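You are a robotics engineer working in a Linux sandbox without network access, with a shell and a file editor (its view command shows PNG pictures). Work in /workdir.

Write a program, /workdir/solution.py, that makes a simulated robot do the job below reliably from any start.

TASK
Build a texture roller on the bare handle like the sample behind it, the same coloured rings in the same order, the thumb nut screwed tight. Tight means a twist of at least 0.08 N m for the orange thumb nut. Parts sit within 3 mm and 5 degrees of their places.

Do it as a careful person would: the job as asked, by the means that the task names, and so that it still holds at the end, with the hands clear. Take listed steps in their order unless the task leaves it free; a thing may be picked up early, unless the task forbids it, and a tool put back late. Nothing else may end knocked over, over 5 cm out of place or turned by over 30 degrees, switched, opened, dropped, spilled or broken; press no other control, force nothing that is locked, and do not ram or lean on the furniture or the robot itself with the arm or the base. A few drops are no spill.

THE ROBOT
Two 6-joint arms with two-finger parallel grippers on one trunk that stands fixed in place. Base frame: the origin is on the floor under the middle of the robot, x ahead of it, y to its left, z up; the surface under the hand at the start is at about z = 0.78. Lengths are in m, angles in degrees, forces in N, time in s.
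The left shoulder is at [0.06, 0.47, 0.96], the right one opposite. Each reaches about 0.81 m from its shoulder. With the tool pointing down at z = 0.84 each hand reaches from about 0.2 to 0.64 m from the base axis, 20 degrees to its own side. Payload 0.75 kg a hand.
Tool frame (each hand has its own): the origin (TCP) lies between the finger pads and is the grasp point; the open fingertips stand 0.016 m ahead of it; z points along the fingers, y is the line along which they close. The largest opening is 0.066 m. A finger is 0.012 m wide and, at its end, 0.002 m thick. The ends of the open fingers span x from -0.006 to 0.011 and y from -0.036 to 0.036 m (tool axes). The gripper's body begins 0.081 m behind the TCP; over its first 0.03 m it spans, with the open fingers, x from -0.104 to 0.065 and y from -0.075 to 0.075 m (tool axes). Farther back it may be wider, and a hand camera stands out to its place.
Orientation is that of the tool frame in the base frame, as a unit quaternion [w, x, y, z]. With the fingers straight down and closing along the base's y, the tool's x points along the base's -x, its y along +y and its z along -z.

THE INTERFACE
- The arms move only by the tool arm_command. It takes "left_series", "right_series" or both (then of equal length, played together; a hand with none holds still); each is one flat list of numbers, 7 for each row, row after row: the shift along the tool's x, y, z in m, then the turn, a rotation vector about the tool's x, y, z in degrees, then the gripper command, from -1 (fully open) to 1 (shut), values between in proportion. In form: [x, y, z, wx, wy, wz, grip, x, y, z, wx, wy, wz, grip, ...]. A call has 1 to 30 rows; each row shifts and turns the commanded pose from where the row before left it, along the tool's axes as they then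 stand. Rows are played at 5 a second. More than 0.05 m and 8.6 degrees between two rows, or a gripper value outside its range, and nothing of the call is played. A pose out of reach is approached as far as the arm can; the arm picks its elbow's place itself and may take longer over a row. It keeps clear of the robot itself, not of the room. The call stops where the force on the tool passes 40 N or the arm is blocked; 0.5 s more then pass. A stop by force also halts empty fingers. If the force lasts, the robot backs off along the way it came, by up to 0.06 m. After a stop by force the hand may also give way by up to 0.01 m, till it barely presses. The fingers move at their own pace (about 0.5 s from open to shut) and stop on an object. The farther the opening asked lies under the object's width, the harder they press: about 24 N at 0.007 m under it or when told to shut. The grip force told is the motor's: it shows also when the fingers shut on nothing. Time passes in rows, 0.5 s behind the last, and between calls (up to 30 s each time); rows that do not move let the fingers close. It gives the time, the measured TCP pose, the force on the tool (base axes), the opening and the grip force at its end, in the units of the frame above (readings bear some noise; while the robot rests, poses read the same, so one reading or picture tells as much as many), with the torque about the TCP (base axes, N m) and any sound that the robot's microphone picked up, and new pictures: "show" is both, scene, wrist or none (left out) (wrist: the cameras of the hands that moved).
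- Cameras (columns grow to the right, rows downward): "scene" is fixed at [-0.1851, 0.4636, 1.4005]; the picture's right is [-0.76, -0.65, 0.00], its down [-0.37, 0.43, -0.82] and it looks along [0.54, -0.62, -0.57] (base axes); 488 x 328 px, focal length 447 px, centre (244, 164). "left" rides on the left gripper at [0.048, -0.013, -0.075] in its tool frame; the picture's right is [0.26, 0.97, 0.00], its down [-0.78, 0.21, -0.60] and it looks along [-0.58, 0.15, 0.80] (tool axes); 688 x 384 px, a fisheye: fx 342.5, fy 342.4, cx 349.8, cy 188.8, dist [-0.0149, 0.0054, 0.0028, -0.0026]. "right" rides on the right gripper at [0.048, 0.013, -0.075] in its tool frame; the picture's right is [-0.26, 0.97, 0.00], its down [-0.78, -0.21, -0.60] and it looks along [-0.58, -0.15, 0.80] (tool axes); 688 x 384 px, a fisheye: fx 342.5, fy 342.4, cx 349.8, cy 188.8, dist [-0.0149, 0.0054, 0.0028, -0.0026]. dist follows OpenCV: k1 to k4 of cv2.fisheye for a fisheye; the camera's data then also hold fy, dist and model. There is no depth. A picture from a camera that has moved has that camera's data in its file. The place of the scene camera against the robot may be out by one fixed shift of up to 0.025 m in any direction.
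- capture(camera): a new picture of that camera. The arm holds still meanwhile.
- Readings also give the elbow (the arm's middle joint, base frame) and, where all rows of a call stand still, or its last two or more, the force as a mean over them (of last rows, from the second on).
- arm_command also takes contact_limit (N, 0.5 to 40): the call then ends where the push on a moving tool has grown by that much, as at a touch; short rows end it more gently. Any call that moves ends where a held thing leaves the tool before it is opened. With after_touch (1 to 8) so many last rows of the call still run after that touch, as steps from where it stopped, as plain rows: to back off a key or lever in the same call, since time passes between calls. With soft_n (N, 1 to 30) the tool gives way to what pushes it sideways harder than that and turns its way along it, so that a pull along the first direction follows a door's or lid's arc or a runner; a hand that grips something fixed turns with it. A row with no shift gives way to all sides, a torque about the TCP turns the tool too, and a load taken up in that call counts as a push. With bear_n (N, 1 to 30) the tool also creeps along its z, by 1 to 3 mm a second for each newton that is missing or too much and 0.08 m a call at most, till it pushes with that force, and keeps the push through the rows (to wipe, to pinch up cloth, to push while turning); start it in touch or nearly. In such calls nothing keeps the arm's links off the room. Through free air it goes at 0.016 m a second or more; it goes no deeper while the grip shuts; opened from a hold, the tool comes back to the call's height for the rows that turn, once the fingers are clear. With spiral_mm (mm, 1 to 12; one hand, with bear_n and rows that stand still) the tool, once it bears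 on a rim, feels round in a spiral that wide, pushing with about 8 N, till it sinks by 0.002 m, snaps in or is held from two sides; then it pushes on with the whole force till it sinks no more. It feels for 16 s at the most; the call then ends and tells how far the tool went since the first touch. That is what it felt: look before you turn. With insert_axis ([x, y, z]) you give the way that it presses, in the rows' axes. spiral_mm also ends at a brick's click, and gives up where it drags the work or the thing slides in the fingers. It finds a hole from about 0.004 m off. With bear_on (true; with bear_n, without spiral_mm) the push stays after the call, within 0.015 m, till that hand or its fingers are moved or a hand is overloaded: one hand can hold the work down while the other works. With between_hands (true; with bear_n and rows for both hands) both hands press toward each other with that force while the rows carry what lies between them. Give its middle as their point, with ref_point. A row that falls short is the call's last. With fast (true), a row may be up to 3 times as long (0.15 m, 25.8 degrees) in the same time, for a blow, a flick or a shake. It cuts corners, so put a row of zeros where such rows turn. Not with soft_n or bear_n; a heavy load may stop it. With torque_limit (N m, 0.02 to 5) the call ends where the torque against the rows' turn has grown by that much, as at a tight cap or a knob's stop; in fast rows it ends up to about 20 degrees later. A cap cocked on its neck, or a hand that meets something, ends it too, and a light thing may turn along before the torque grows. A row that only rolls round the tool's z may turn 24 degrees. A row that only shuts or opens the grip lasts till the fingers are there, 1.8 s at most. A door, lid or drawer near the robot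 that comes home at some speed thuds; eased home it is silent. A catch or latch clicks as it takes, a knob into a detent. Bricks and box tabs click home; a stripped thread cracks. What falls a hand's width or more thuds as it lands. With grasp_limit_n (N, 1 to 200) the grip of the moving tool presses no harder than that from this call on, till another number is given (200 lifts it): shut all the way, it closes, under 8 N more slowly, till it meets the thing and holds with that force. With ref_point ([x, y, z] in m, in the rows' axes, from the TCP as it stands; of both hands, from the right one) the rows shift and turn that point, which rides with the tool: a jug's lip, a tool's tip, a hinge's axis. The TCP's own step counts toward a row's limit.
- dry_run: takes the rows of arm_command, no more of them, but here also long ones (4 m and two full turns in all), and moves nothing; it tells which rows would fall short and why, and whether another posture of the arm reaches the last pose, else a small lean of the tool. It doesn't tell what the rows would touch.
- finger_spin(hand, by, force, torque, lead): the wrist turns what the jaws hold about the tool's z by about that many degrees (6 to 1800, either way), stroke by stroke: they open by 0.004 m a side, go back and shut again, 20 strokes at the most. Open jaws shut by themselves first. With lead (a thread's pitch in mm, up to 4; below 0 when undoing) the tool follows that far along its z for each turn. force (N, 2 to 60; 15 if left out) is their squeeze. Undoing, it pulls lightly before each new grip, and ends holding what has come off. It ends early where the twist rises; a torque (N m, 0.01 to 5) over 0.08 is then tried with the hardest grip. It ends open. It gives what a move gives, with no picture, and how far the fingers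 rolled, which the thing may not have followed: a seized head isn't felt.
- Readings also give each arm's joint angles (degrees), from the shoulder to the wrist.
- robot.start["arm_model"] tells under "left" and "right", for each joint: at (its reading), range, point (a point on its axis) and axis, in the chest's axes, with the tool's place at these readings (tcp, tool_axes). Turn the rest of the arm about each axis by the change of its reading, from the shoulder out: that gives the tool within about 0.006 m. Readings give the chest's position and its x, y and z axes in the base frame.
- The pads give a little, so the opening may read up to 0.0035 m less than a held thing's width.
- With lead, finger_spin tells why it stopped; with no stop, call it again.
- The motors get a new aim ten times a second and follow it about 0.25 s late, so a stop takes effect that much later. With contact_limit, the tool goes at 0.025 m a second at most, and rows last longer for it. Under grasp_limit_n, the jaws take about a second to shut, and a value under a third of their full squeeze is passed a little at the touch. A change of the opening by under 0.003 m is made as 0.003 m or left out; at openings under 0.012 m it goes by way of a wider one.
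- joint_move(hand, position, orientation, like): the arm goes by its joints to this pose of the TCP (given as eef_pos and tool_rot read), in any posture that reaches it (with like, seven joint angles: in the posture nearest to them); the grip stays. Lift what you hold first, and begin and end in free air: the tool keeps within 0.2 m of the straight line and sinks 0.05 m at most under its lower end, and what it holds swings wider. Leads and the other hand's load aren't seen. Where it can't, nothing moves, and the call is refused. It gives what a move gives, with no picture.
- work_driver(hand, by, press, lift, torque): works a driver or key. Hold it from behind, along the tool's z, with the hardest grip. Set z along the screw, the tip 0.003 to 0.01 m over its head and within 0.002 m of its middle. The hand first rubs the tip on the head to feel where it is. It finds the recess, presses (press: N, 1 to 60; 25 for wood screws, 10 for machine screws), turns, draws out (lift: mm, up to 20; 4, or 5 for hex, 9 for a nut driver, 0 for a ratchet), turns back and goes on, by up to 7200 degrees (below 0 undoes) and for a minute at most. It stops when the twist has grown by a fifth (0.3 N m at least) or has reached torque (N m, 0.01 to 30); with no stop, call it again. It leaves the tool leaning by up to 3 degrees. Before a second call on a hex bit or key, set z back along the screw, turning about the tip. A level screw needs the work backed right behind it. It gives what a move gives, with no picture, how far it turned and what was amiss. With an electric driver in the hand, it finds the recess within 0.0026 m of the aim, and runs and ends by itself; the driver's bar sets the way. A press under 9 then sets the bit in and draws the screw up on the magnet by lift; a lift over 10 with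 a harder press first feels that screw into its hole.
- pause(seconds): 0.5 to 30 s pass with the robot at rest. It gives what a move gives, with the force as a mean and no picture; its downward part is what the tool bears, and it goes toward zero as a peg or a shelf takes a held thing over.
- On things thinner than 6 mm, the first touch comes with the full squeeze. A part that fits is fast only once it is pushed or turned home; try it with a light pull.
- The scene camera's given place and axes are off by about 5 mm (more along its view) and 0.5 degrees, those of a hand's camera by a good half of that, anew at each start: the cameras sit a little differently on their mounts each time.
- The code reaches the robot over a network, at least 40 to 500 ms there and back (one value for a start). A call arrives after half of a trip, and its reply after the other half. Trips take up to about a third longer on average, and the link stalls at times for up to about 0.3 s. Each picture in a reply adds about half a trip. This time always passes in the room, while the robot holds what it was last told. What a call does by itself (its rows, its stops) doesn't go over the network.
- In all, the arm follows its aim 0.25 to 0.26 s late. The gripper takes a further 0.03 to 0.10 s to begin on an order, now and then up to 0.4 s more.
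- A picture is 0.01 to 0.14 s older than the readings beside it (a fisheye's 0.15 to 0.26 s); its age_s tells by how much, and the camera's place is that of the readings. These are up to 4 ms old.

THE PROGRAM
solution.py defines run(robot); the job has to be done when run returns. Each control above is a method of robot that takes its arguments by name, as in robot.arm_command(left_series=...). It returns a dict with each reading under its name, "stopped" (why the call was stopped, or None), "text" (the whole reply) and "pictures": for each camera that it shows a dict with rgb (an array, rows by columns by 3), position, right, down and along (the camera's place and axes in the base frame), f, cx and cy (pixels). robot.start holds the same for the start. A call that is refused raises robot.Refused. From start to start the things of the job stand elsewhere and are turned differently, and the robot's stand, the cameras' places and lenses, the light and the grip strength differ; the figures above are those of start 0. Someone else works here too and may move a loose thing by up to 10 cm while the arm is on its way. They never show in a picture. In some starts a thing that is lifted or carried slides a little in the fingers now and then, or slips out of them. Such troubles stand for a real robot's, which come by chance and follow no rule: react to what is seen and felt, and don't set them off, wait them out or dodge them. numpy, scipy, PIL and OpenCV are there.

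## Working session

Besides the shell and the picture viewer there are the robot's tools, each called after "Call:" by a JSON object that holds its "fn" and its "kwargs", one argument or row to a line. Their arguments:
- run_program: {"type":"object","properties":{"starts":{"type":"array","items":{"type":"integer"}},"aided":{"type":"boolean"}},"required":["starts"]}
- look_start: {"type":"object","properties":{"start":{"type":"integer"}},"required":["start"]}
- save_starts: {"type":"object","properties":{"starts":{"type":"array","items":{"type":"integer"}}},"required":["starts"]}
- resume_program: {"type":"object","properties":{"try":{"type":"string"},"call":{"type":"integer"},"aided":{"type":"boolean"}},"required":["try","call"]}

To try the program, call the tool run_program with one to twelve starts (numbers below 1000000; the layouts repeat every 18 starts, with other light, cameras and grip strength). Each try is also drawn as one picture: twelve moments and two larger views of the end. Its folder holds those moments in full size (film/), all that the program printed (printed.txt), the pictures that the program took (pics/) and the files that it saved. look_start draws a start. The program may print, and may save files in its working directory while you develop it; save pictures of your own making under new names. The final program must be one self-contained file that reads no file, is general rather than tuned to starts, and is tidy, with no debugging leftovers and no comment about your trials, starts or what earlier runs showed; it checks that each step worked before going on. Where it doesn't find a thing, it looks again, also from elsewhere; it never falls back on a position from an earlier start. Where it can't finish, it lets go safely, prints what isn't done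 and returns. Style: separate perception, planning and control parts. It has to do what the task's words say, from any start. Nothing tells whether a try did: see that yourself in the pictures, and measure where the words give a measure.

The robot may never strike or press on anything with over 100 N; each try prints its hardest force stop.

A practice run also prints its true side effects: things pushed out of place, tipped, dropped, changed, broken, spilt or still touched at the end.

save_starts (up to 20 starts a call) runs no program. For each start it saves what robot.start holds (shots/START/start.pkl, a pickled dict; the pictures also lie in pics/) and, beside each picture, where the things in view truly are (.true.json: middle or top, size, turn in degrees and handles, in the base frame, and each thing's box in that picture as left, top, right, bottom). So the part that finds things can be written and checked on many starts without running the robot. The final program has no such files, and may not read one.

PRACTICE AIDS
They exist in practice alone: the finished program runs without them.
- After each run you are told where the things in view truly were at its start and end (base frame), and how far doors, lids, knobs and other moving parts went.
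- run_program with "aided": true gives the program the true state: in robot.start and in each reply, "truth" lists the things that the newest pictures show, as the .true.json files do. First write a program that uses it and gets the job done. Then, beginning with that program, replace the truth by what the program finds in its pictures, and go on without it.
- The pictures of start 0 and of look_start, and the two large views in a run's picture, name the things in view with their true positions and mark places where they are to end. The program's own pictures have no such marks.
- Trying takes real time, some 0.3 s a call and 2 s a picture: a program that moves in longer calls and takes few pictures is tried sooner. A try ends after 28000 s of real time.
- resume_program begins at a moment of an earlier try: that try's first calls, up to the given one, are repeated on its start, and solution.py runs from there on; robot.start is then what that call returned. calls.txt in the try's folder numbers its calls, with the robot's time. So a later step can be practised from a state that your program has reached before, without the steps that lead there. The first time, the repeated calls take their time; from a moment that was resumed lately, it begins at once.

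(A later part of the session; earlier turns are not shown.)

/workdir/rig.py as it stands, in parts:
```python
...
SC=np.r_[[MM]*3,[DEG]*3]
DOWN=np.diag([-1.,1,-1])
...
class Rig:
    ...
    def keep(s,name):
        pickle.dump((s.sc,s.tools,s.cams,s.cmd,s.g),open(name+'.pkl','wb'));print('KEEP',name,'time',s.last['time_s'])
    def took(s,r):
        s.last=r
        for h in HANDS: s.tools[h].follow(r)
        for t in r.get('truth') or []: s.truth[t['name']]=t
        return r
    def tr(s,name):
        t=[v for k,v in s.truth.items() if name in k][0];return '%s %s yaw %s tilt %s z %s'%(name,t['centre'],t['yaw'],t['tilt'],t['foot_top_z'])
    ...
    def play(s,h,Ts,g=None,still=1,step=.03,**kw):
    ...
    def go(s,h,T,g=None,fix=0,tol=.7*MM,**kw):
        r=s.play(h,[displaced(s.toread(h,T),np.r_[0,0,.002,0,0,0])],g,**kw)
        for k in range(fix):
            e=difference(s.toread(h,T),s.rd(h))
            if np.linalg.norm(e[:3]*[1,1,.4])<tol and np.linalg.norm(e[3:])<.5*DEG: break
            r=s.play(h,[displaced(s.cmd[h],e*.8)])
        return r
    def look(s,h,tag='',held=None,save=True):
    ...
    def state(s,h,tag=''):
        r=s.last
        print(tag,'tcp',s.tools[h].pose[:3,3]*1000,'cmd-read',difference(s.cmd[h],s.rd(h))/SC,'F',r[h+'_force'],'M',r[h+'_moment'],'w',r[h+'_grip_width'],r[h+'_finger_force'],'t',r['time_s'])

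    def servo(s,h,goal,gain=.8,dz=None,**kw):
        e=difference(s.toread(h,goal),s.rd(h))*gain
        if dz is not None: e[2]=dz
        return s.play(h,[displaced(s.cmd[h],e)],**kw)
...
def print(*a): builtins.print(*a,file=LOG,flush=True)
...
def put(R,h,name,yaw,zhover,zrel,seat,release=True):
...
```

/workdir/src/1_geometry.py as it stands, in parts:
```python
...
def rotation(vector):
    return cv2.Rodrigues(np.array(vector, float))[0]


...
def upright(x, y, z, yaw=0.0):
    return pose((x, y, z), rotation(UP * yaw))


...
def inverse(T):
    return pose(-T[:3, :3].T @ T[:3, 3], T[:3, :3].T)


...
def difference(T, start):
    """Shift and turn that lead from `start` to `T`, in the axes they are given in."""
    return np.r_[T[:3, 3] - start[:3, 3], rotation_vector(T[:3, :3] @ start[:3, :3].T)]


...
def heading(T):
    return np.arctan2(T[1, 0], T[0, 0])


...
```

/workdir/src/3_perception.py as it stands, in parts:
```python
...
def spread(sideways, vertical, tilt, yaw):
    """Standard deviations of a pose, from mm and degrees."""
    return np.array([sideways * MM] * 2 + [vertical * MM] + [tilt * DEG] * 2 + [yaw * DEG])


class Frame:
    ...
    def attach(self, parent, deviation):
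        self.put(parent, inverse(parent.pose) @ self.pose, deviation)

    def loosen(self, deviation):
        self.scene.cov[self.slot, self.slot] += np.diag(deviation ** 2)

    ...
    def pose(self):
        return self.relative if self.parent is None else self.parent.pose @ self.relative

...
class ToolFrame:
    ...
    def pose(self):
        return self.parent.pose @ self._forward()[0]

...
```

```bash
cd /workdir; cat dev.py rig.py solution.py
```

```text
import glob,pickle,time
for f in sorted(glob.glob("/workdir/src/[1-3]_*.py")): exec(compile(open(f).read(),f,"exec"))
np.set_printoptions(linewidth=200,suppress=True,precision=2)
def overlay(view,outlines,scale=2,gamma=.7):
    im=cv2.resize(((view.picture.rgb[...,::-1]/255)**gamma*255).astype(np.uint8),None,fx=scale,fy=scale,interpolation=cv2.INTER_CUBIC)
    for o in outlines:
        if len(o)==0: continue
        px=o.project()[0]
        for u,v in (px+.5)*scale-.5: cv2.circle(im,(int(u*8),int(v*8)),8,(255,255,0),-1,cv2.LINE_AA,3)
        cv2.putText(im,'%s %.2f'%(getattr(o.thing,'name',''),o.agreement()),tuple(int(x) for x in px.mean(0)*scale),0,.5,(255,0,255),1,cv2.LINE_AA)
    return im
def mount(h):
    s=1 if h=='left' else -1
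    r=np.array([0.256*s,0.967,0]);a=unit(np.array([-0.577,0.153*s,0.802]));r=unit(r-a*(a@r))
    return pose([0.0481,-0.0128*s,-0.0748],np.array([r,np.cross(a,r),a]).T)
ORDER=['blue','yellow','red','green','black']
def truth_scene(st,truth=None):
    sc=Scene();sh=dict(SHAPES,sample=sample_shape(ORDER));tools={};cams={}
    for h in HANDS:
        tools[h]=ToolFrame(sc,Chain(st,h),st);cams[h]=Frame(sc,'cam');cams[h].put(tools[h],mount(h),spread(2,4,.3,.3))
    tr={t['name']:t for t in truth or st['truth']}
    c=tr['roller board']['centre']
    b=sc.add('board',sh['board']);b.put(None,upright(c[0],c[1],.789),spread(.01,.01,.001,.001))
    sc.add('label',sh['label']).put(b,np.eye(4),spread(.01,.01,.001,.001))
    sc.add('sample',sh['sample']).put(b,upright(.078,.04,0),spread(.5,.2,.2,1))
    sc.add('handle',sh['handle']).put(b,upright(-.05,.04,0),spread(.5,.2,.2,.3))
    for k,n in [(c,c+' texture ring') for c in RING_OUTLINES]+[('core','square core'),('disc','white end disc'),('washer','steel washer'),('nut','orange thumb nut')]:
        t=tr[n];sc.add(k,sh[k]).put(b,upright(t['centre'][0]-c[0],t['centre'][1]-c[1],t['foot_top_z'][0]-.789,np.radians(t['yaw']+90)),spread(.4,.2,.1,1))
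    return sc,tools,cams
from dev import *
SC=np.r_[[MM]*3,[DEG]*3]
DOWN=np.diag([-1.,1,-1])
def tool(p,yaw=0,pitch=0): return pose(p,rotation(UP*yaw*DEG)@DOWN@rotation([0,pitch*DEG,0]))
class Rig:
    def __init__(s,robot,state=None):
        s.robot=robot;st=s.last=robot.start;s.n=0;s.log=[];s.g={h:-1 for h in HANDS};s.truth={}
        if state:
            s.sc,s.tools,s.cams,s.cmd,s.g=pickle.load(open(state,'rb'))
        else:
            s.sc,s.tools,s.cams=truth_scene(st)
            s.cmd={h:s.tools[h].chain.read_pose(st) for h in HANDS}
            for h in HANDS: View(s.sc,s.cams[h],Picture(st['pictures'][h])).fit_fingers(st[h+'_grip_width'])
        s.th=s.sc.things
        for n,t in s.th.items():
            if n!='sample': t.shape=SHAPES[n]
    def keep(s,name):
        pickle.dump((s.sc,s.tools,s.cams,s.cmd,s.g),open(name+'.pkl','wb'));print('KEEP',name,'time',s.last['time_s'])
    def took(s,r):
        s.last=r
        for h in HANDS: s.tools[h].follow(r)
        for t in r.get('truth') or []: s.truth[t['name']]=t
        return r
    def tr(s,name):
        t=[v for k,v in s.truth.items() if name in k][0];return '%s %s yaw %s tilt %s z %s'%(name,t['centre'],t['yaw'],t['tilt'],t['foot_top_z'])
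    def rd(s,h): return s.tools[h].chain.read_pose(s.last)
    def toread(s,h,T):
        t=s.tools[h];q=t.chain.solve(inverse(t.parent.pose)@T,t.joints+t.error)
        return t.chain.forward(q-t.error)[0]
    def play(s,h,Ts,g=None,still=1,step=.03,**kw):
        if g is not None: s.g[h]=g
        rows=[];C=s.cmd[h]
        for T in Ts:
            d=difference(T,C);n=max(1,int(np.ceil(max(np.linalg.norm(d[:3])/step,np.linalg.norm(d[3:])/(8*DEG)))));C0=C
            for k in range(1,n+1):
                N=displaced(C0,d*k/n);D=inverse(C)@N;rows.append(np.r_[D[:3,3],rotation_vector(D[:3,:3])/DEG,s.g[h]]);C=N
        rows+=[np.r_[np.zeros(6),s.g[h]]]*still
        for k in range(0,len(rows),30):
            r=s.robot.arm_command(**{h+'_series':[float(x) for x in np.ravel(rows[k:k+30])]},**kw)
            if r['stopped']: print('   stopped:',r['stopped'])
        s.cmd[h]=C
        s.log.append((h,C,{k:v for k,v in r.items() if k not in('pictures','truth')}))
        return s.took(r)
    def dither(s,C,amp=(.012,.008,.005,.003,.0015)):
        return [displaced(C,np.r_[np.array([.5,.5,1])*a*(-1)**k,0,0,0]) for k,a in enumerate(amp)]+[C]
    def go(s,h,T,g=None,fix=0,tol=.7*MM,**kw):
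        r=s.play(h,[displaced(s.toread(h,T),np.r_[0,0,.002,0,0,0])],g,**kw)
        for k in range(fix):
            e=difference(s.toread(h,T),s.rd(h))
            if np.linalg.norm(e[:3]*[1,1,.4])<tol and np.linalg.norm(e[3:])<.5*DEG: break
            r=s.play(h,[displaced(s.cmd[h],e*.8)])
        return r
    def look(s,h,tag='',held=None,save=True):
        r=s.robot.capture(camera=h)
        for t in r.get('truth') or []: s.truth[t['name']]=t
        pic=Picture(r['pictures'][h]);v=View(s.sc,s.cams[h],pic);v.hide_fingers(s.last[h+'_grip_width'])
        prior=s.sc.state.copy();th=s.sc.solids();T0=s.cams[h].pose
        v.align(v.outlines(th))
        if np.abs(s.sc.state-prior).max()>.02: v.align(v.outlines(th))
        v.refine(v.outlines(th),prior,(4,3,3));o=v.outlines(th);s.sc.cov=v.refine(o,prior,(2,2,1.5))
        s.n+=1
        if save: cv2.imwrite('o%03d_%s.jpg'%(s.n,tag),overlay(v,o))
        return o
    def state(s,h,tag=''):
        r=s.last
        print(tag,'tcp',s.tools[h].pose[:3,3]*1000,'cmd-read',difference(s.cmd[h],s.rd(h))/SC,'F',r[h+'_force'],'M',r[h+'_moment'],'w',r[h+'_grip_width'],r[h+'_finger_force'],'t',r['time_s'])

    def servo(s,h,goal,gain=.8,dz=None,**kw):
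        e=difference(s.toread(h,goal),s.rd(h))*gain
        if dz is not None: e[2]=dz
        return s.play(h,[displaced(s.cmd[h],e)],**kw)
import builtins
LOG=open('log.txt','w') if __name__!='__main__' and 'runs' in __import__('os').getcwd() else None
def print(*a): builtins.print(*a,file=LOG,flush=True)
TN=dict(core='square core',disc='white end disc',washer='steel washer',nut='orange thumb nut',**{c:c+' texture ring' for c in RING_OUTLINES})
def pick(R,h,name,tipz,yaw=None,x=.0035,open_to=.018,**kw):
    c=R.th[name];w=.016 if name=='core' else c.shape.width
    if yaw is None: yaw=wrap(heading(c.pose),np.pi/2)/DEG
    G=lambda dz=0: tool(c.pose[:3,3]+[0,0,tipz+.016+dz],yaw)@pose([-x,0,0])
    R.play(h,[displaced(R.cmd[h],np.r_[0,0,max(0,.935-R.tools[h].pose[2,3]),0,0,0]),R.toread(h,G(.935-G()[2,3]))])
    R.go(h,G(.03),g=max(-1,1-(w+open_to)/.033));R.look(h,'hover')
    for j in range(12):
        e=difference(G(),R.tools[h].pose)
        if np.abs(e[:2]).max()<.0012 and abs(e[2])<.001: break
        R.servo(h,G(),.8)
    R.look(h,'at');print(name,'at',j,difference(G(),R.tools[h].pose)/SC)
    R.play(h,[],g=1,still=4,**kw);c.attach(R.tools[h],spread(2,1,2,4));R.look(h,'shut');R.state(h,' shut')
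    print(' in hand',c.relative[:3,3]*1000,c.relative[:3,2]/DEG,R.tr(TN[name]))
    R.play(h,[displaced(R.cmd[h],np.r_[0,0,.94-R.tools[h].pose[2,3],0,0,0])]);c.loosen(spread(1,1,2,2));R.look(h,'up')
    print(' in hand',c.relative[:3,3]*1000,c.relative[:3,2]/DEG,R.tr(TN[name]))
def put(R,h,name,yaw,zhover,zrel,seat,release=True):
    c=R.th[name];H=R.th['handle']
    def rel(): return (inverse(H.pose)@c.pose)[:3,3]*1000
    yaw=heading(c.pose)+(0 if yaw is None else wrap(yaw-heading(c.pose),np.pi/2))
    def goal(z): return H.pose@upright(0,0,z,yaw)@inverse(c.relative)
    R.go(h,goal(.122),fix=1);c.loosen(spread(.3,.3,.3,.3));R.look(h,'over')
    for j in range(10):
        if np.abs(rel()[:2]).max()<.8 and abs(rel()[2]-zhover)<2: break
        R.servo(h,goal(zhover/1000))
    c.loosen(spread(.1,.1,.1,.1));R.look(h,'al');print(' aligned',j,rel(),R.tr(TN[name]))
    for j in range(22):
        if rel()[2]<zrel: break
        R.servo(h,goal(rel()[2]/1000),.6,dz=-.0025);print('   ',rel(),R.last[h+'_force'])
    c.loosen(spread(.5,.5,1,1));R.look(h,'dn');print(' down',rel(),R.tr(TN[name]),R.tr('core'),R.tr('handle'))
    if not release: return
    r=R.play(h,[],g=1-(R.last[h+'_grip_width']+.008)/.033,still=3);print([l for l in r['text'].split('\n') if 'ound' in l])
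    c.put(H,upright(0,0,seat,heading(c.pose)),spread(.5,.5,1,3))
    R.play(h,[displaced(R.cmd[h],np.r_[0,0,.935-R.tools[h].pose[2,3],0,0,0])]);R.th['core'].loosen(spread(.3,.1,.3,3));R.look(h,'rel')
    print(' released',rel(),c.pose[:2,2]/DEG,R.tr(TN[name]),R.tr('core'),R.tr('handle'))
import sys; sys.path.insert(0,'/workdir')
from rig import *
def run(robot):
    R=Rig(robot,'/workdir/runs/006_start0/a.pkl');th=R.th;h='right';c=th['core'];H=th['handle']
    c.loosen(spread(1,1,1,1));R.look(h)
    put(R,h,'core',None,105,95,.0185)
    R.go('right',tool([.32,-.26,1.0]));h='left'
    for p,y in (((.30,.14,1.0),0),((.33,.10,.95),-60),((.33,.04,.94),40),((.30,.02,.94),0)):
        R.go(h,tool(p,y));R.look(h,'cal')
    R.keep('core')
    for k,n in enumerate(ORDER):
        pick(R,h,n,.003);put(R,h,n,heading(c.pose),100,75,.0226+.012*k)
    R.go('left',tool([.30,.26,1.0]));R.keep('rings');h='right'
    pick(R,h,'disc',-.001,0);put(R,h,'disc',None,105,95,.0835);R.keep('disc')
    pick(R,h,'washer',-.002,0);put(R,h,'washer',None,105,95,.0885);R.keep('washer')
    pick(R,h,'nut',.004,0,x=0);R.keep('nut')
```

```bash
cd /workdir; ls runs/008_start0 | head -80; tail -40 runs/008_start0/log.txt; tail -5 runs/008_start0/calls.txt; cat mont.py crop.py
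```

```text
calls.txt
core.pkl
disc.pkl
film
film.png
log.txt
nut.pkl
o001_.jpg
o002_over.jpg
o003_al.jpg
o004_dn.jpg
o005_rel.jpg
o006_cal.jpg
o007_cal.jpg
o008_cal.jpg
o009_cal.jpg
o010_hover.jpg
o011_at.jpg
o012_shut.jpg
o013_up.jpg
o014_over.jpg
o015_al.jpg
o016_dn.jpg
o017_rel.jpg
o018_hover.jpg
o019_at.jpg
o020_shut.jpg
o021_up.jpg
o022_over.jpg
o023_al.jpg
o024_dn.jpg
o025_rel.jpg
o026_hover.jpg
o027_at.jpg
o028_shut.jpg
o029_up.jpg
o030_over.jpg
o031_al.jpg
o032_dn.jpg
o033_rel.jpg
o034_hover.jpg
o035_at.jpg
o036_shut.jpg
o037_up.jpg
o038_over.jpg
o039_al.jpg
o040_dn.jpg
o041_rel.jpg
o042_hover.jpg
o043_at.jpg
o044_shut.jpg
o045_up.jpg
o046_over.jpg
o047_al.jpg
o048_dn.jpg
o049_rel.jpg
o050_hover.jpg
o051_at.jpg
o052_shut.jpg
o053_up.jpg
o054_over.jpg
o055_al.jpg
o056_dn.jpg
o057_rel.jpg
o058_hover.jpg
o059_at.jpg
o060_shut.jpg
o061_up.jpg
o062_over.jpg
o063_al.jpg
o064_dn.jpg
o065_rel.jpg
o066_hover.jpg
o067_at.jpg
o068_shut.jpg
o069_up.jpg
pics
printed.txt
rings.pkl
solution.py
KEEP rings time 254.5
disc at 6 [-0.16 -0.2  -0.66  0.   -0.06 -0.33]
 shut tcp [ 421.67 -256.55  812.59] cmd-read [ 1.81 -0.41  0.15 -0.04 -0.32  0.14] F [-3.6, -1.5, 1.2] M [0.02, -0.18, 0.01] w 0.035 23.9 t 266.4
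 in hand [ 3.36 -0.25 15.79] [  1.44  -0.69 -57.27] white end disc [0.418, -0.256, 0.8] yaw -90.0 tilt 1 z [0.797, 0.803]
 in hand [ 3.76 -0.14 14.79] [ -1.06  -1.47 -57.27] white end disc [0.419, -0.259, 0.918] yaw -91.0 tilt 1 z [0.915, 0.921]
 aligned 3 [  0.77  -0.43 104.9 ] white end disc [0.318, 0.015, 0.896] yaw -91.0 tilt 1 z [0.894, 0.899]
    [  0.57  -0.79 101.8 ] [3.9, 3.7, 3.6]
    [ 0.24 -0.53 99.52] [1.5, 2.8, 3.0]
    [ 0.37 -0.12 98.23] [-1.1, -1.4, 3.4]
    [-0.3   1.04 95.26] [-0.9, -0.5, 3.1]
    [-1.14  1.09 92.23] [1.0, 2.3, 4.0]
 down [-0.82  1.24 92.86] white end disc [0.317, 0.016, 0.884] yaw -91.0 tilt 1 z [0.881, 0.886] core [0.318, 0.015, 0.84] yaw -47.0 tilt 0 z [0.807, 0.872] handle [0.318, -0.052, 0.84] yaw -90.0 tilt 0 z [0.789, 0.891]
[]
 released [-0.01 -0.41 83.36] [-0.2   0.04] white end disc [0.318, 0.015, 0.875] yaw -90.0 tilt 0 z [0.872, 0.877] core [0.318, 0.015, 0.84] yaw -47.0 tilt 0 z [0.807, 0.872] handle [0.318, -0.052, 0.84] yaw -90.0 tilt 0 z [0.789, 0.891]
KEEP disc time 284.8
washer at 3 [-0.23 -0.78 -0.64  0.02  0.08 -0.14]
 shut tcp [ 326.88 -192.93  810.26] cmd-read [-4.13 -3.39 -2.15 -0.29  0.55  0.04] F [1.7, 0.2, 5.4] M [-0.19, 0.21, -0.01] w 0.019 23.9 t 294.7
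 in hand [ 2.91 -0.46 15.06] [ -0.53   0.12 -57.29] steel washer [0.322, -0.193, 0.799] yaw -90.0 tilt 0 z [0.797, 0.8]
 in hand [ 3.41 -0.25 14.41] [ -0.54   0.49 -57.29] steel washer [0.319, -0.199, 0.918] yaw -113.0 tilt 1 z [0.916, 0.92]
 aligned 7 [  0.07  -0.09 106.68] steel washer [0.317, 0.015, 0.897] yaw -112.0 tilt 2 z [0.895, 0.899]
    [  0.68   0.31 104.45] [8.5, 15.4, -0.2]
    [  1.55  -0.36 101.47] [8.2, 15.3, 0.3]
    [  0.87  -0.25 101.5 ] [7.5, 14.3, 0.9]
    [ -0.07   0.54 100.92] [6.8, 11.2, 0.8]
    [  0.04   0.88 100.13] [4.3, 7.5, 0.7]
    [-0.47 -0.13 97.36] [-1.4, -2.0, -2.7]
    [-0.78 -0.86 97.66] [-4.7, -8.8, -1.8]
    [-0.36 -0.06 98.94] [-2.3, -4.8, 0.4]
    [ 1.38 -0.15 98.83] [-3.3, -5.7, -0.2]
    [ 1.7   1.07 98.07] [1.0, 1.6, 2.8]
    [-0.36 -0.05 92.66] [-5.2, -10.0, -0.8]
 down [-0.35  0.27 93.02] steel washer [0.317, 0.015, 0.883] yaw -112.0 tilt 2 z [0.881, 0.885] core [0.317, 0.015, 0.84] yaw -47.0 tilt 0 z [0.807, 0.872] handle [0.317, -0.053, 0.84] yaw -90.0 tilt 0 z [0.789, 0.891]
[]
 released [-0.14 -0.2  88.59] [-0.04 -0.03] steel washer [0.317, 0.014, 0.879] yaw -112.0 tilt 0 z [0.877, 0.88] core [0.317, 0.015, 0.84] yaw -47.0 tilt 0 z [0.807, 0.872] handle [0.317, -0.053, 0.84] yaw -90.0 tilt 0 z [0.789, 0.891]
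KEEP washer time 323.1
nut at 3 [ 1.42  0.3  -0.44  0.13 -0.21  0.14]
 shut tcp [ 347.33 -397.13  799.57] cmd-read [-2.89 -3.31 -1.88 -0.57  0.33  0.18] F [-1.5, 0.1, 3.6] M [0.0, -0.22, 0.01] w 0.025 23.8 t 334.2
 in hand [-1.79 -0.59 20.42] [ -2.2   -0.48 -57.25] orange thumb nut [0.348, -0.396, 0.787] yaw -26.0 tilt 0 z [0.78, 0.794]
 in hand [-1.86 -0.61 20.6 ] [ -2.46  -0.3  -57.24] orange thumb nut [0.344, -0.402, 0.919] yaw -27.0 tilt 2 z [0.912, 0.927]
KEEP nut time 336.4
317 332.4 s capture
318 334.2 s arm_command
319 334.3 s capture
320 336.4 s arm_command
321 336.5 s capture
import sys, cv2, numpy as np
def mont(files,out,cols,scale=1.0):
    ims=[cv2.imread(f) for f in files]
    h=max(i.shape[0] for i in ims); w=max(i.shape[1] for i in ims)
    rows=(len(ims)+cols-1)//cols
    M=np.zeros((rows*h,cols*w,3),np.uint8)
    for k,i in enumerate(ims):
        M[k//cols*h:k//cols*h+i.shape[0],k%cols*w:k%cols*w+i.shape[1]]=i
    if scale!=1: M=cv2.resize(M,None,fx=scale,fy=scale,interpolation=cv2.INTER_CUBIC if scale>1 else cv2.INTER_AREA)
    cv2.imwrite(out,M)
if __name__=='__main__':
    mont(sys.argv[4:],sys.argv[1],int(sys.argv[2]),float(sys.argv[3]))
import sys,cv2,numpy as np
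# usage: out size cols  file:cx:cy:r ...
out=sys.argv[1]; S=int(sys.argv[2]); cols=int(sys.argv[3]); T=[]
for a in sys.argv[4:]:
    f,cx,cy,r=a.split(':'); cx,cy,r=float(cx),float(cy),float(r)
    im=cv2.imread(f); k=S/(2*r)
    M=np.array([[k,0,S/2-k*cx],[0,k,S/2-k*cy]])
    T.append(cv2.warpAffine(im,M,(S,S),flags=cv2.INTER_CUBIC))
while len(T)%cols: T.append(T[0]*0)
cv2.imwrite(out,np.vstack([np.hstack(T[i:i+cols]) for i in range(0,len(T),cols)]))
```

View /workdir/start0/pics/000_scene.png

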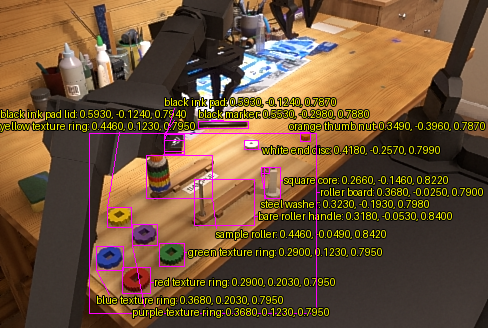

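```bash
cd /workdir; cat > solution.py <<'EOF'
import sys; sys.path.insert(0,'/workdir')
from rig import *
def run(robot):
    R=Rig(robot,'/workdir/runs/008_start0/nut.pkl');th=R.th;h='right';c=th['nut'];H=th['handle']
    c.loosen(spread(1,1,1,1));R.look(h)
    def rel(): return (inverse(H.pose)@c.pose)[:3,3]*1000
    yaw=heading(c.pose)
    def goal(z): return H.pose@upright(0,0,z,yaw)@inverse(c.relative)
    R.go(h,goal(.122),fix=1);c.loosen(spread(.3,.3,.3,.3));R.look(h,'over')
    for j in range(10):
        if np.abs(rel()[:2]).max()<.8 and abs(rel()[2]-106)<2: break
        R.servo(h,goal(.106))
    c.loosen(spread(.1,.1,.1,.1));R.look(h,'al');print(' aligned',j,rel(),R.tr('nut'))
    R.keep('hover')
    for j in range(6):
        R.servo(h,goal(rel()[2]/1000),.6,dz=-.002);print('   ',rel(),R.last[h+'_force'],R.tr('nut'));R.state(h)
        c.loosen(spread(.1,.1,.1,.1));R.look(h,'dn');print(' down',rel(),R.tr('nut'),R.tr('handle'))
    R.keep('on')
    for k in range(4):
        r=robot.finger_spin(hand=h,by=1800,force=15,torque=.12,lead=1.0);R.took(r);print(r['text']);print({k:v for k,v in r.items() if k not in('text','truth','pictures')})
        c.attach(H,spread(1,3,2,100));R.look(h,'spin');print(' spun',rel(),R.tr('nut'),R.tr('handle'))
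EOF
```

```text
(no output)
```

Call:
{"fn": "resume_program", "kwargs": {
  "try": "008_start0",
  "call": 321,
  "aided": true
}}

```text
start 0: the program ran to its end; ended at 514 s after 26 calls; force stops 0; side effects: tr nut is still touched; picture: runs/009_start0/film.png
truly, at the start (base frame, m): square core middle [0.266, -0.146, 0.822], turned -45.0 degrees; blue texture ring middle [0.368, 0.203, 0.795], turned -90.0 degrees; yellow texture ring middle [0.446, 0.123, 0.795], turned -90.0 degrees; red texture ring middle [0.29, 0.203, 0.795], turned -90.0 degrees; green texture ring middle [0.29, 0.123, 0.795], turned -90.0 degrees; black texture ring middle [0.446, 0.203, 0.795], turned -90.0 degrees; white end disc middle [0.418, -0.257, 0.799], turned -90.0 degrees; steel washer middle [0.323, -0.193, 0.798], turned -90.0 degrees; orange thumb nut middle [0.349, -0.396, 0.787], turned -26.0 degrees; bare roller handle middle [0.318, -0.053, 0.84], turned -90.0 degrees; sample roller middle [0.446, -0.049, 0.842], turned -90.0 degrees; roller board middle [0.368, -0.025, 0.79], turned -90.0 degrees; purple texture ring middle [0.368, 0.123, 0.795], turned -90.0 degrees; black marker middle [0.553, -0.298, 0.788], turned -137.0 degrees; black ink pad lid middle [0.593, -0.124, 0.794], turned -138.0 degrees; black ink pad middle [0.593, -0.124, 0.787], turned -138.0 degrees
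truly, at the end (base frame, m): square core middle [0.315, 0.014, 0.84], turned -49.0 degrees; blue texture ring middle [0.316, 0.014, 0.818], turned -49.0 degrees; yellow texture ring middle [0.316, 0.013, 0.83], turned -49.0 degrees; red texture ring middle [0.315, 0.014, 0.842], turned -48.0 degrees; green texture ring middle [0.315, 0.014, 0.854], turned -48.0 degrees; black texture ring middle [0.314, 0.014, 0.866], turned -48.0 degrees; white end disc middle [0.314, 0.014, 0.875], turned -118.0 degrees; orange thumb nut middle [0.314, 0.014, 0.893], turned 171.0 degrees; bare roller handle middle [0.315, -0.053, 0.84], turned -90.0 degrees; roller board middle [0.367, -0.026, 0.79], turned -90.0 degrees; sample roller middle [0.445, -0.05, 0.842], turned -90.0 degrees; purple texture ring middle [0.367, 0.122, 0.795], turned -90.0 degrees; black ink pad lid middle [0.593, -0.124, 0.794], turned -138.0 degrees; black ink pad middle [0.593, -0.124, 0.787], turned -138.0 degrees; white paper scrap middle [0.604, -0.196, 0.78], its own corners [[0.57, -0.192, 0.78], [0.578, -0.256, 0.78], [0.633, -0.18, 0.78], [0.633, -0.153, 0.78]], 100% lying open; sponge middle [0.64, 0.185, 0.796]
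```

```bash
cd /workdir; cat runs/009_start0/log.txt; ls runs/009_start0; python mont.py v/m.jpg 2 0.5 runs/009_start0/o*_{al,spin}.jpg runs/009_start0/o*9_dn.jpg
```

```text
 aligned 2 [  0.12   0.27 106.24] nut [0.316, 0.015, 0.904] yaw -28.0 tilt 3 z [0.896, 0.912]
KEEP hover time 343.8
    [ -0.22  -0.02 103.74] [2.9, 5.0, 2.8] nut [0.316, 0.015, 0.902] yaw -28.0 tilt 3 z [0.895, 0.91]
 tcp [314.83  15.89 912.94] cmd-read [-1.5  -1.05  0.93  0.32  0.36 -0.43] F [2.9, 5.0, 2.8] M [-0.24, 0.03, 0.0] w 0.025 23.3 t 345.3
 down [ -0.03   0.08 103.61] nut [0.316, 0.015, 0.902] yaw -28.0 tilt 3 z [0.895, 0.91] handle [0.316, -0.053, 0.84] yaw -90.0 tilt 0 z [0.789, 0.891]
    [  0.02   0.31 101.64] [1.8, 4.8, 2.3] nut [0.316, 0.015, 0.9] yaw -28.0 tilt 3 z [0.893, 0.908]
 tcp [315.1   16.16 910.81] cmd-read [-1.69 -1.41  0.93  0.13  0.37 -0.16] F [1.8, 4.8, 2.3] M [-0.23, 0.06, 0.02] w 0.025 24.2 t 346.8
 down [  0.07   0.26 101.72] nut [0.316, 0.015, 0.9] yaw -28.0 tilt 3 z [0.893, 0.908] handle [0.316, -0.053, 0.84] yaw -90.0 tilt 0 z [0.789, 0.891]
    [-0.15 -1.37 96.96] [0.7, 2.7, 1.7] nut [0.316, 0.014, 0.896] yaw -28.0 tilt 3 z [0.888, 0.903]
 tcp [315.01  14.56 906.13] cmd-read [-1.66 -0.    3.73  0.22  0.25  0.11] F [0.7, 2.7, 1.7] M [-0.13, -0.01, 0.0] w 0.025 23.6 t 348.5
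 down [ 0.5  -1.17 96.54] nut [0.316, 0.014, 0.896] yaw -28.0 tilt 3 z [0.888, 0.903] handle [0.316, -0.053, 0.84] yaw -90.0 tilt 0 z [0.789, 0.891]
    [ 0.77 -1.33 96.42] [-2.1, -3.9, 0.2] nut [0.316, 0.014, 0.895] yaw -28.0 tilt 3 z [0.888, 0.903]
 tcp [315.92  14.61 905.58] cmd-read [-2.22  0.81  1.93  0.25  0.21  0.27] F [-2.1, -3.9, 0.2] M [0.12, 0.03, 0.0] w 0.025 23.6 t 350.0
 down [ 0.72 -1.2  96.49] nut [0.316, 0.014, 0.895] yaw -28.0 tilt 3 z [0.888, 0.903] handle [0.316, -0.053, 0.84] yaw -90.0 tilt 0 z [0.789, 0.891]
    [ 0.4  -0.68 95.6 ] [-6.7, -14.2, -0.5] nut [0.316, 0.014, 0.895] yaw -28.0 tilt 1 z [0.887, 0.902]
 tcp [315.57  15.3  904.77] cmd-read [-2.48  0.91  0.83  0.35  0.13  0.46] F [-6.7, -14.2, -0.5] M [0.22, 0.0, 0.01] w 0.025 24.1 t 351.6
 down [ 0.22 -0.7  95.8 ] nut [0.316, 0.014, 0.895] yaw -28.0 tilt 1 z [0.887, 0.902] handle [0.316, -0.053, 0.84] yaw -90.0 tilt 1 z [0.789, 0.892]
    [ 0.31 -0.58 95.82] [-2.3, -5.6, 3.5] nut [0.316, 0.015, 0.895] yaw -28.0 tilt 1 z [0.887, 0.902]
 tcp [315.48  15.44 904.99] cmd-read [-2.76  1.2  -1.17  0.38  0.02  0.33] F [-2.3, -5.6, 3.5] M [-0.31, 0.09, -0.01] w 0.025 23.9 t 353.1
 down [ 0.23 -0.63 95.9 ] nut [0.316, 0.015, 0.895] yaw -28.0 tilt 1 z [0.887, 0.902] handle [0.316, -0.053, 0.841] yaw -90.0 tilt 1 z [0.789, 0.892]
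KEEP on time 353.1
time_s: 393.2
left_eef_pos: [0.29, 0.2547, 1.0061]
left_tool_rot: [-0.027, -0.001, 0.998, -0.057]
left_force: [-0.8, -0.3, -0.6]
left_moment: [0.02, 0.0, -0.01]
left_grip_width: 0.0518
left_finger_force: 0.2
left_joint angles: [38.7, -8.4, 0.0, 110.2, 7.2, 76.8, 37.1]
left_elbow: [0.0719, 0.461, 1.2648]
right_eef_pos: [0.3098, 0.0141, 0.9037]
right_tool_rot: [-0.016, 0.784, 0.62, 0.004]
right_force: [2.7, 6.4, 1.2]
right_moment: [-0.17, 0.15, 0.05]
right_grip_width: 0.0253
right_finger_force: 13.4
right_joint angles: [62.2, 41.5, 0.0, 56.5, 1.4, 80.8, 165.2]
right_elbow: [0.1739, -0.2549, 1.1451]
chest position: [-0.0, -0.0, 0.9601]
chest axes: [[1.0, 0.0, 0.0], [0.0, 1.0, 0.0], [0.0, 0.0, 1.0]]
fingers rolled: 169.0
strokes: 6
stopped: the arm has no room for the strokes
{'stopped': 'the arm has no room for the strokes', 'time_s': 393.2, 'left_eef_pos': [0.29, 0.2547, 1.0061], 'left_tool_rot': [-0.027, -0.001, 0.998, -0.057], 'left_force': [-0.8, -0.3, -0.6], 'left_moment': [0.02, 0.0, -0.01], 'left_grip_width': 0.0518, 'left_finger_force': 0.2, 'left_joint angles': [38.7, -8.4, 0.0, 110.2, 7.2, 76.8, 37.1], 'left_elbow': [0.0719, 0.461, 1.2648], 'right_eef_pos': [0.3098, 0.0141, 0.9037], 'right_tool_rot': [-0.016, 0.784, 0.62, 0.004], 'right_force': [2.7, 6.4, 1.2], 'right_moment': [-0.17, 0.15, 0.05], 'right_grip_width': 0.0253, 'right_finger_force': 13.4, 'right_joint angles': [62.2, 41.5, 0.0, 56.5, 1.4, 80.8, 165.2], 'right_elbow': [0.1739, -0.2549, 1.1451], 'chest position': [-0.0, -0.0, 0.9601], 'chest axes': [[1.0, 0.0, 0.0], [0.0, 1.0, 0.0], [0.0, 0.0, 1.0]], 'fingers rolled': 169.0, 'strokes': 6}
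 spun [-2.07 -1.38 93.82] nut [0.314, 0.014, 0.894] yaw 164.0 tilt 2 z [0.887, 0.902] handle [0.315, -0.053, 0.84] yaw -90.0 tilt 2 z [0.789, 0.892]
time_s: 433.0
left_eef_pos: [0.29, 0.2547, 1.0061]
left_tool_rot: [-0.027, -0.001, 0.998, -0.057]
left_force: [0.0, -0.1, -0.9]
left_moment: [-0.01, -0.01, 0.0]
left_grip_width: 0.0518
left_finger_force: 0.1
left_joint angles: [38.7, -8.4, 0.0, 110.2, 7.2, 76.8, 37.1]
left_elbow: [0.0719, 0.461, 1.2648]
right_eef_pos: [0.3097, 0.0147, 0.902]
right_tool_rot: [-0.019, 0.78, 0.625, -0.001]
right_force: [1.1, 2.1, -0.2]
right_moment: [0.08, 0.04, 0.04]
right_grip_width: 0.0253
right_finger_force: 13.2
right_joint angles: [62.0, 42.1, 0.0, 55.8, 2.1, 81.3, 164.2]
right_elbow: [0.1749, -0.2531, 1.1429]
chest position: [-0.0, -0.0, 0.9601]
chest axes: [[1.0, 0.0, 0.0], [0.0, 1.0, 0.0], [0.0, 0.0, 1.0]]
fingers rolled: 144.0
strokes: 4
stopped: the arm has no room for the strokes
{'stopped': 'the arm has no room for the strokes', 'time_s': 433.0, 'left_eef_pos': [0.29, 0.2547, 1.0061], 'left_tool_rot': [-0.027, -0.001, 0.998, -0.057], 'left_force': [0.0, -0.1, -0.9], 'left_moment': [-0.01, -0.01, 0.0], 'left_grip_width': 0.0518, 'left_finger_force': 0.1, 'left_joint angles': [38.7, -8.4, 0.0, 110.2, 7.2, 76.8, 37.1], 'left_elbow': [0.0719, 0.461, 1.2648], 'right_eef_pos': [0.3097, 0.0147, 0.902], 'right_tool_rot': [-0.019, 0.78, 0.625, -0.001], 'right_force': [1.1, 2.1, -0.2], 'right_moment': [0.08, 0.04, 0.04], 'right_grip_width': 0.0253, 'right_finger_force': 13.2, 'right_joint angles': [62.0, 42.1, 0.0, 55.8, 2.1, 81.3, 164.2], 'right_elbow': [0.1749, -0.2531, 1.1429], 'chest position': [-0.0, -0.0, 0.9601], 'chest axes': [[1.0, 0.0, 0.0], [0.0, 1.0, 0.0], [0.0, 0.0, 1.0]], 'fingers rolled': 144.0, 'strokes': 4}
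 spun [-2.41 -1.2  93.57] nut [0.313, 0.014, 0.894] yaw 22.0 tilt 2 z [0.886, 0.902] handle [0.315, -0.054, 0.84] yaw -90.0 tilt 2 z [0.789, 0.892]
time_s: 480.3
left_eef_pos: [0.29, 0.2547, 1.0061]
left_tool_rot: [-0.027, -0.001, 0.998, -0.057]
left_force: [-1.2, -0.2, 0.9]
left_moment: [-0.03, 0.02, -0.01]
left_grip_width: 0.0518
left_finger_force: 0.0
left_joint angles: [38.7, -8.4, 0.0, 110.2, 7.2, 76.8, 37.1]
left_elbow: [0.0719, 0.461, 1.2648]
right_eef_pos: [0.3094, 0.0156, 0.9095]
right_tool_rot: [-0.02, 0.713, 0.701, -0.003]
right_force: [-0.9, -0.5, 0.6]
right_moment: [-0.02, 0.17, 0.03]
right_grip_width: 0.0245
right_finger_force: 14.3
right_joint angles: [62.0, 42.4, 0.0, 53.8, 2.3, 83.4, 152.7]
right_elbow: [0.1759, -0.2532, 1.1411]
chest position: [-0.0, -0.0, 0.9601]
chest axes: [[1.0, 0.0, 0.0], [0.0, 1.0, 0.0], [0.0, 0.0, 1.0]]
fingers rolled: 152.0
strokes: 5
stopped: the arm has no room for the strokes
{'stopped': 'the arm has no room for the strokes', 'time_s': 480.3, 'left_eef_pos': [0.29, 0.2547, 1.0061], 'left_tool_rot': [-0.027, -0.001, 0.998, -0.057], 'left_force': [-1.2, -0.2, 0.9], 'left_moment': [-0.03, 0.02, -0.01], 'left_grip_width': 0.0518, 'left_finger_force': 0.0, 'left_joint angles': [38.7, -8.4, 0.0, 110.2, 7.2, 76.8, 37.1], 'left_elbow': [0.0719, 0.461, 1.2648], 'right_eef_pos': [0.3094, 0.0156, 0.9095], 'right_tool_rot': [-0.02, 0.713, 0.701, -0.003], 'right_force': [-0.9, -0.5, 0.6], 'right_moment': [-0.02, 0.17, 0.03], 'right_grip_width': 0.0245, 'right_finger_force': 14.3, 'right_joint angles': [62.0, 42.4, 0.0, 53.8, 2.3, 83.4, 152.7], 'right_elbow': [0.1759, -0.2532, 1.1411], 'chest position': [-0.0, -0.0, 0.9601], 'chest axes': [[1.0, 0.0, 0.0], [0.0, 1.0, 0.0], [0.0, 0.0, 1.0]], 'fingers rolled': 152.0, 'strokes': 5}
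 spun [-1.93 -0.81 92.96] nut [0.313, 0.014, 0.893] yaw -136.0 tilt 2 z [0.886, 0.901] handle [0.315, -0.053, 0.84] yaw -90.0 tilt 2 z [0.789, 0.892]
time_s: 514.2
left_eef_pos: [0.29, 0.2547, 1.0061]
left_tool_rot: [-0.027, -0.001, 0.998, -0.057]
left_force: [0.2, -1.2, 0.0]
left_moment: [0.0, 0.02, -0.01]
left_grip_width: 0.0518
left_finger_force: 0.0
left_joint angles: [38.7, -8.4, 0.0, 110.2, 7.2, 76.8, 37.1]
left_elbow: [0.0719, 0.461, 1.2648]
right_eef_pos: [0.3102, 0.0164, 0.9134]
right_tool_rot: [-0.019, 0.765, 0.644, -0.002]
right_force: [1.3, 1.7, 0.8]
right_moment: [-0.19, 0.23, 0.03]
right_grip_width: 0.0251
right_finger_force: 14.3
right_joint angles: [62.0, 42.3, 0.0, 53.1, 2.1, 83.9, 161.6]
right_elbow: [0.175, -0.2531, 1.142]
chest position: [-0.0, -0.0, 0.9601]
chest axes: [[1.0, 0.0, 0.0], [0.0, 1.0, 0.0], [0.0, 0.0, 1.0]]
fingers rolled: 49.0
strokes: 3
stopped: the arm has no room for the strokes
{'stopped': 'the arm has no room for the strokes', 'time_s': 514.2, 'left_eef_pos': [0.29, 0.2547, 1.0061], 'left_tool_rot': [-0.027, -0.001, 0.998, -0.057], 'left_force': [0.2, -1.2, 0.0], 'left_moment': [0.0, 0.02, -0.01], 'left_grip_width': 0.0518, 'left_finger_force': 0.0, 'left_joint angles': [38.7, -8.4, 0.0, 110.2, 7.2, 76.8, 37.1], 'left_elbow': [0.0719, 0.461, 1.2648], 'right_eef_pos': [0.3102, 0.0164, 0.9134], 'right_tool_rot': [-0.019, 0.765, 0.644, -0.002], 'right_force': [1.3, 1.7, 0.8], 'right_moment': [-0.19, 0.23, 0.03], 'right_grip_width': 0.0251, 'right_finger_force': 14.3, 'right_joint angles': [62.0, 42.3, 0.0, 53.1, 2.1, 83.9, 161.6], 'right_elbow': [0.175, -0.2531, 1.142], 'chest position': [-0.0, -0.0, 0.9601], 'chest axes': [[1.0, 0.0, 0.0], [0.0, 1.0, 0.0], [0.0, 0.0, 1.0]], 'fingers rolled': 49.0, 'strokes': 3}
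 spun [-1.77 -0.7  92.75] nut [0.314, 0.014, 0.893] yaw 171.0 tilt 2 z [0.886, 0.901] handle [0.315, -0.053, 0.84] yaw -90.0 tilt 2 z [0.789, 0.892]
calls.txt
film
film.png
hover.pkl
log.txt
o001_.jpg
o002_over.jpg
o003_al.jpg
o004_dn.jpg
o005_dn.jpg
o006_dn.jpg
o007_dn.jpg
o008_dn.jpg
o009_dn.jpg
o010_spin.jpg
o011_spin.jpg
o012_spin.jpg
o013_spin.jpg
on.pkl
pics
printed.txt
solution.py
```

View /workdir/v/m.jpg

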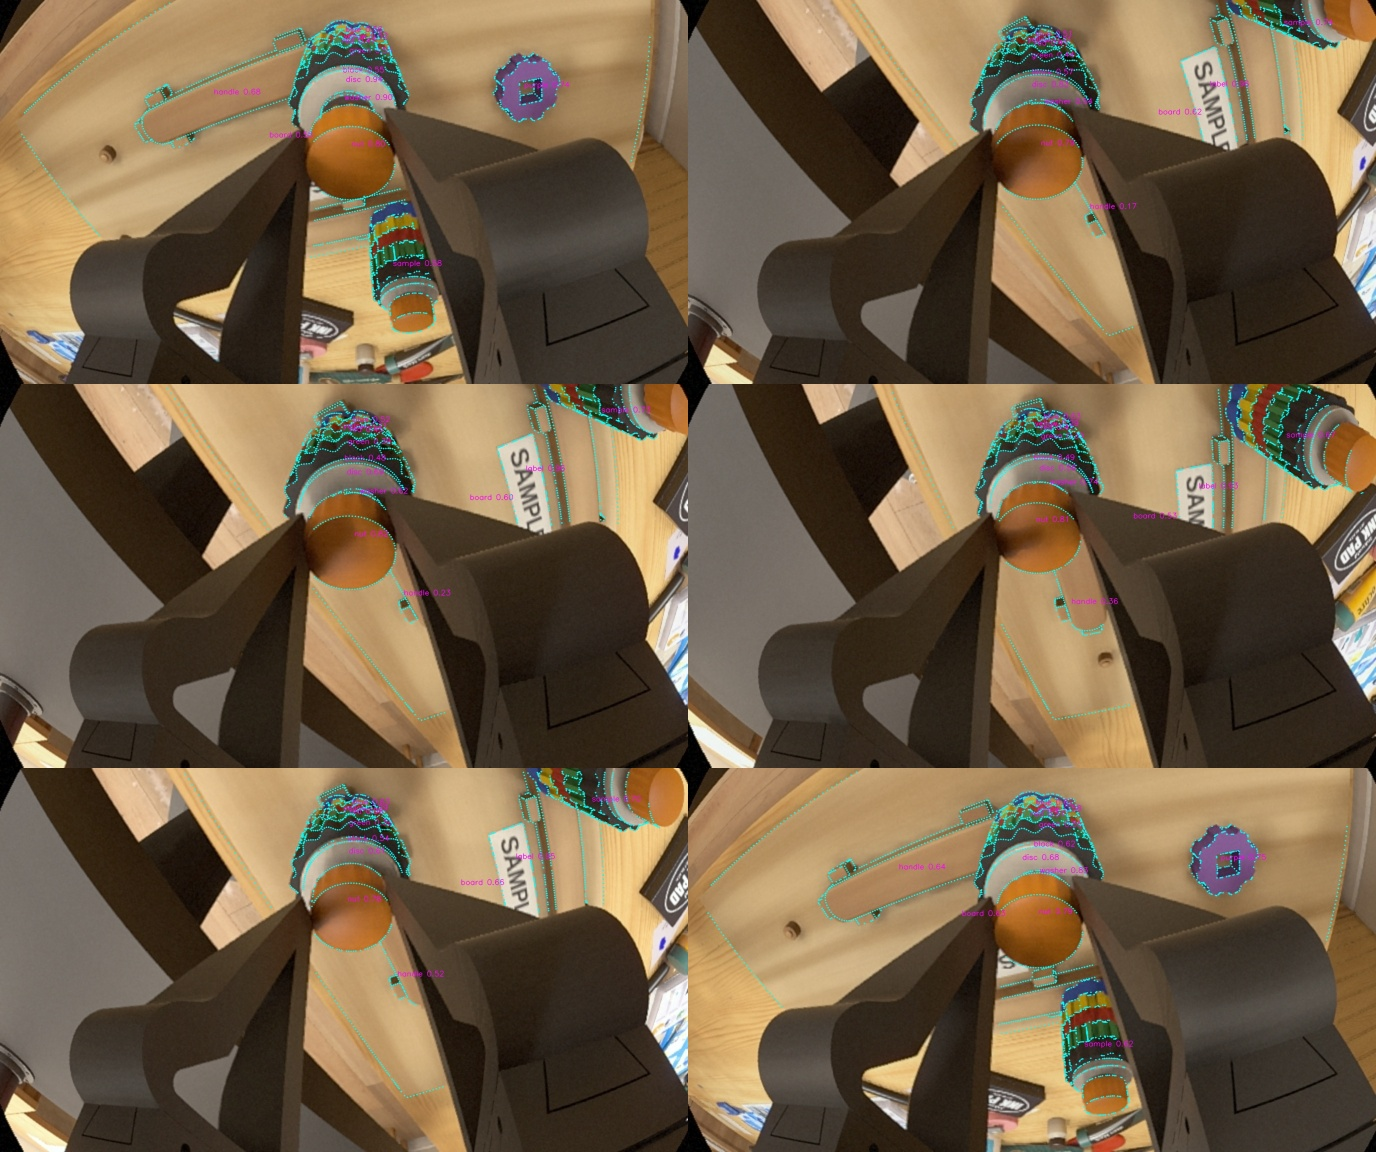

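```bash
cd /workdir; tail -28 runs/009_start0/calls.txt; cat > solution.py <<'EOF'
import sys; sys.path.insert(0,'/workdir')
from rig import *
def run(robot):
    R=Rig(robot,'/workdir/runs/009_start0/hover.pkl');th=R.th;h='right';c=th['nut'];H=th['handle'];t=R.tools[h]
    def rel(): return (inverse(H.pose)@c.pose)[:3,3]*1000
    yaw=heading(c.pose)
    def goal(z): return H.pose@upright(0,0,z,yaw)@inverse(c.relative)
    for j in range(8):
        if rel()[2]<98.5: break
        R.servo(h,goal(rel()[2]/1000),.6,dz=-.002);print('   ',rel(),R.last[h+'_force'],R.tr('nut'))
    R.play(h,[],g=1-.037/.033,still=3);c.put(H,upright(0,0,.096),spread(.3,1,1,100));R.look(h,'rel');print('released',rel(),R.tr('nut'),R.tr('handle'))
    R.keep('rel')
    def roll(a,g,**kw):
        n=int(np.ceil(abs(a)/23));rows=[0,0,0,0,0,a/n,g]*n
        r=robot.arm_command(**{h+'_series':rows},**kw);R.took(r);R.cmd[h]=R.cmd[h]@pose(R=rotation(UP*a*DEG));return r
    def q7(): return t.joints[5]/DEG
    def want():
        T=H.pose@upright(0,0,rel()[2]/1000+.020);return T@pose(R=rotation(UP*(heading(t.pose)-heading(T)+np.pi))@DOWN)
    for k in range(8):
        roll(-150-q7(),R.g[h]);c.loosen(spread(.1,.5,.3,1));R.look(h,'back')
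        for j in range(8):
            e=difference(want(),t.pose)
            if np.linalg.norm(e[:2])<.0007 and abs(e[2])<.0015 and np.linalg.norm(e[3:5])<.7*DEG: break
            R.servo(h,want(),.7)
        print('stroke',k,j,difference(want(),t.pose)/SC,rel(),R.tr('nut'),R.tr('handle'));R.state(h)
        R.play(h,[],g=1,still=3);R.state(h,' shut')
        stop=False
        for i in range(5):
            r=roll(60,1,torque_limit=.12);print('    q7',q7(),r[h+'_moment'],r[h+'_force'],r['stopped'],r['time_s'],[l for l in r['text'].split('\n') if 'ound' in l])
            if r['stopped']: stop=True;break
        H.loosen(spread(.5,.1,1,.1));c.loosen(spread(.1,1,.3,1));R.look(h,'turned');print(' turned',rel(),R.tr('nut'),R.tr('handle'))
        if stop: print(r['text']);R.keep('tight');break
        R.play(h,[],g=1-.037/.033,still=3);H.loosen(spread(.5,.1,1,.1))
    for i in range(3):
        r=robot.pause(seconds=1);print(r[h+'_moment'],r[h+'_force'],r[h+'_joint angles'])
EOF
```

```text
320 337.2 s arm_command
321 337.3 s capture
322 337.4 s capture
323 341.3 s arm_command
324 341.4 s capture
325 342.8 s arm_command
326 343.8 s arm_command
327 343.9 s capture
328 345.3 s arm_command
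329 345.4 s capture
330 346.8 s arm_command
331 346.9 s capture
332 348.5 s arm_command
333 348.6 s capture
334 350.0 s arm_command
335 350.1 s capture
336 351.6 s arm_command
337 351.7 s capture
338 353.1 s arm_command
339 353.2 s capture
340 393.2 s finger_spin
341 393.3 s capture
342 433.0 s finger_spin
343 433.1 s capture
344 480.3 s finger_spin
345 480.4 s capture
346 514.2 s finger_spin
347 514.3 s capture
```

Call:
{"fn": "resume_program", "kwargs": {
  "try": "009_start0",
  "call": 327,
  "aided": true
}}

```text
start 0: the program ran to its end; ended at 497 s after 124 calls; force stops 0; side effects: tr nut is still touched; picture: runs/010_start0/film.png
truly, at the start (base frame, m): square core middle [0.266, -0.146, 0.822], turned -45.0 degrees; blue texture ring middle [0.368, 0.203, 0.795], turned -90.0 degrees; yellow texture ring middle [0.446, 0.123, 0.795], turned -90.0 degrees; red texture ring middle [0.29, 0.203, 0.795], turned -90.0 degrees; green texture ring middle [0.29, 0.123, 0.795], turned -90.0 degrees; black texture ring middle [0.446, 0.203, 0.795], turned -90.0 degrees; white end disc middle [0.418, -0.257, 0.799], turned -90.0 degrees; steel washer middle [0.323, -0.193, 0.798], turned -90.0 degrees; orange thumb nut middle [0.349, -0.396, 0.787], turned -26.0 degrees; bare roller handle middle [0.318, -0.053, 0.84], turned -90.0 degrees; sample roller middle [0.446, -0.049, 0.842], turned -90.0 degrees; roller board middle [0.368, -0.025, 0.79], turned -90.0 degrees; purple texture ring middle [0.368, 0.123, 0.795], turned -90.0 degrees; black marker middle [0.553, -0.298, 0.788], turned -137.0 degrees; black ink pad lid middle [0.593, -0.124, 0.794], turned -138.0 degrees; black ink pad middle [0.593, -0.124, 0.787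], turned -138.0 degrees
truly, at the end (base frame, m): blue texture ring middle [0.318, 0.02, 0.82], turned -49.0 degrees; yellow texture ring middle [0.318, 0.022, 0.832], turned -49.0 degrees; red texture ring middle [0.318, 0.024, 0.844], turned -49.0 degrees; green texture ring middle [0.318, 0.026, 0.855], turned -49.0 degrees; black texture ring middle [0.318, 0.029, 0.867], turned -49.0 degrees; white end disc middle [0.318, 0.03, 0.876], turned -111.0 degrees; steel washer middle [0.318, 0.03, 0.88], turned -93.0 degrees; orange thumb nut middle [0.318, 0.032, 0.889], turned -28.0 degrees; bare roller handle middle [0.317, -0.044, 0.854], turned -91.0 degrees; roller board middle [0.367, -0.025, 0.79], turned -90.0 degrees; sample roller middle [0.445, -0.05, 0.842], turned -90.0 degrees; purple texture ring middle [0.368, 0.123, 0.795], turned -90.0 degrees; black ink pad lid middle [0.593, -0.124, 0.794], turned -138.0 degrees; black ink pad middle [0.593, -0.124, 0.787], turned -138.0 degrees; white paper scrap middle [0.604, -0.196, 0.78], its own corners [[0.57, -0.192, 0.78], [0.578, -0.256, 0.78], [0.633, -0.18, 0.78], [0.633, -0.153, 0.78]], 100% lying open; sponge middle [0.64, 0.185, 0.796]
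```

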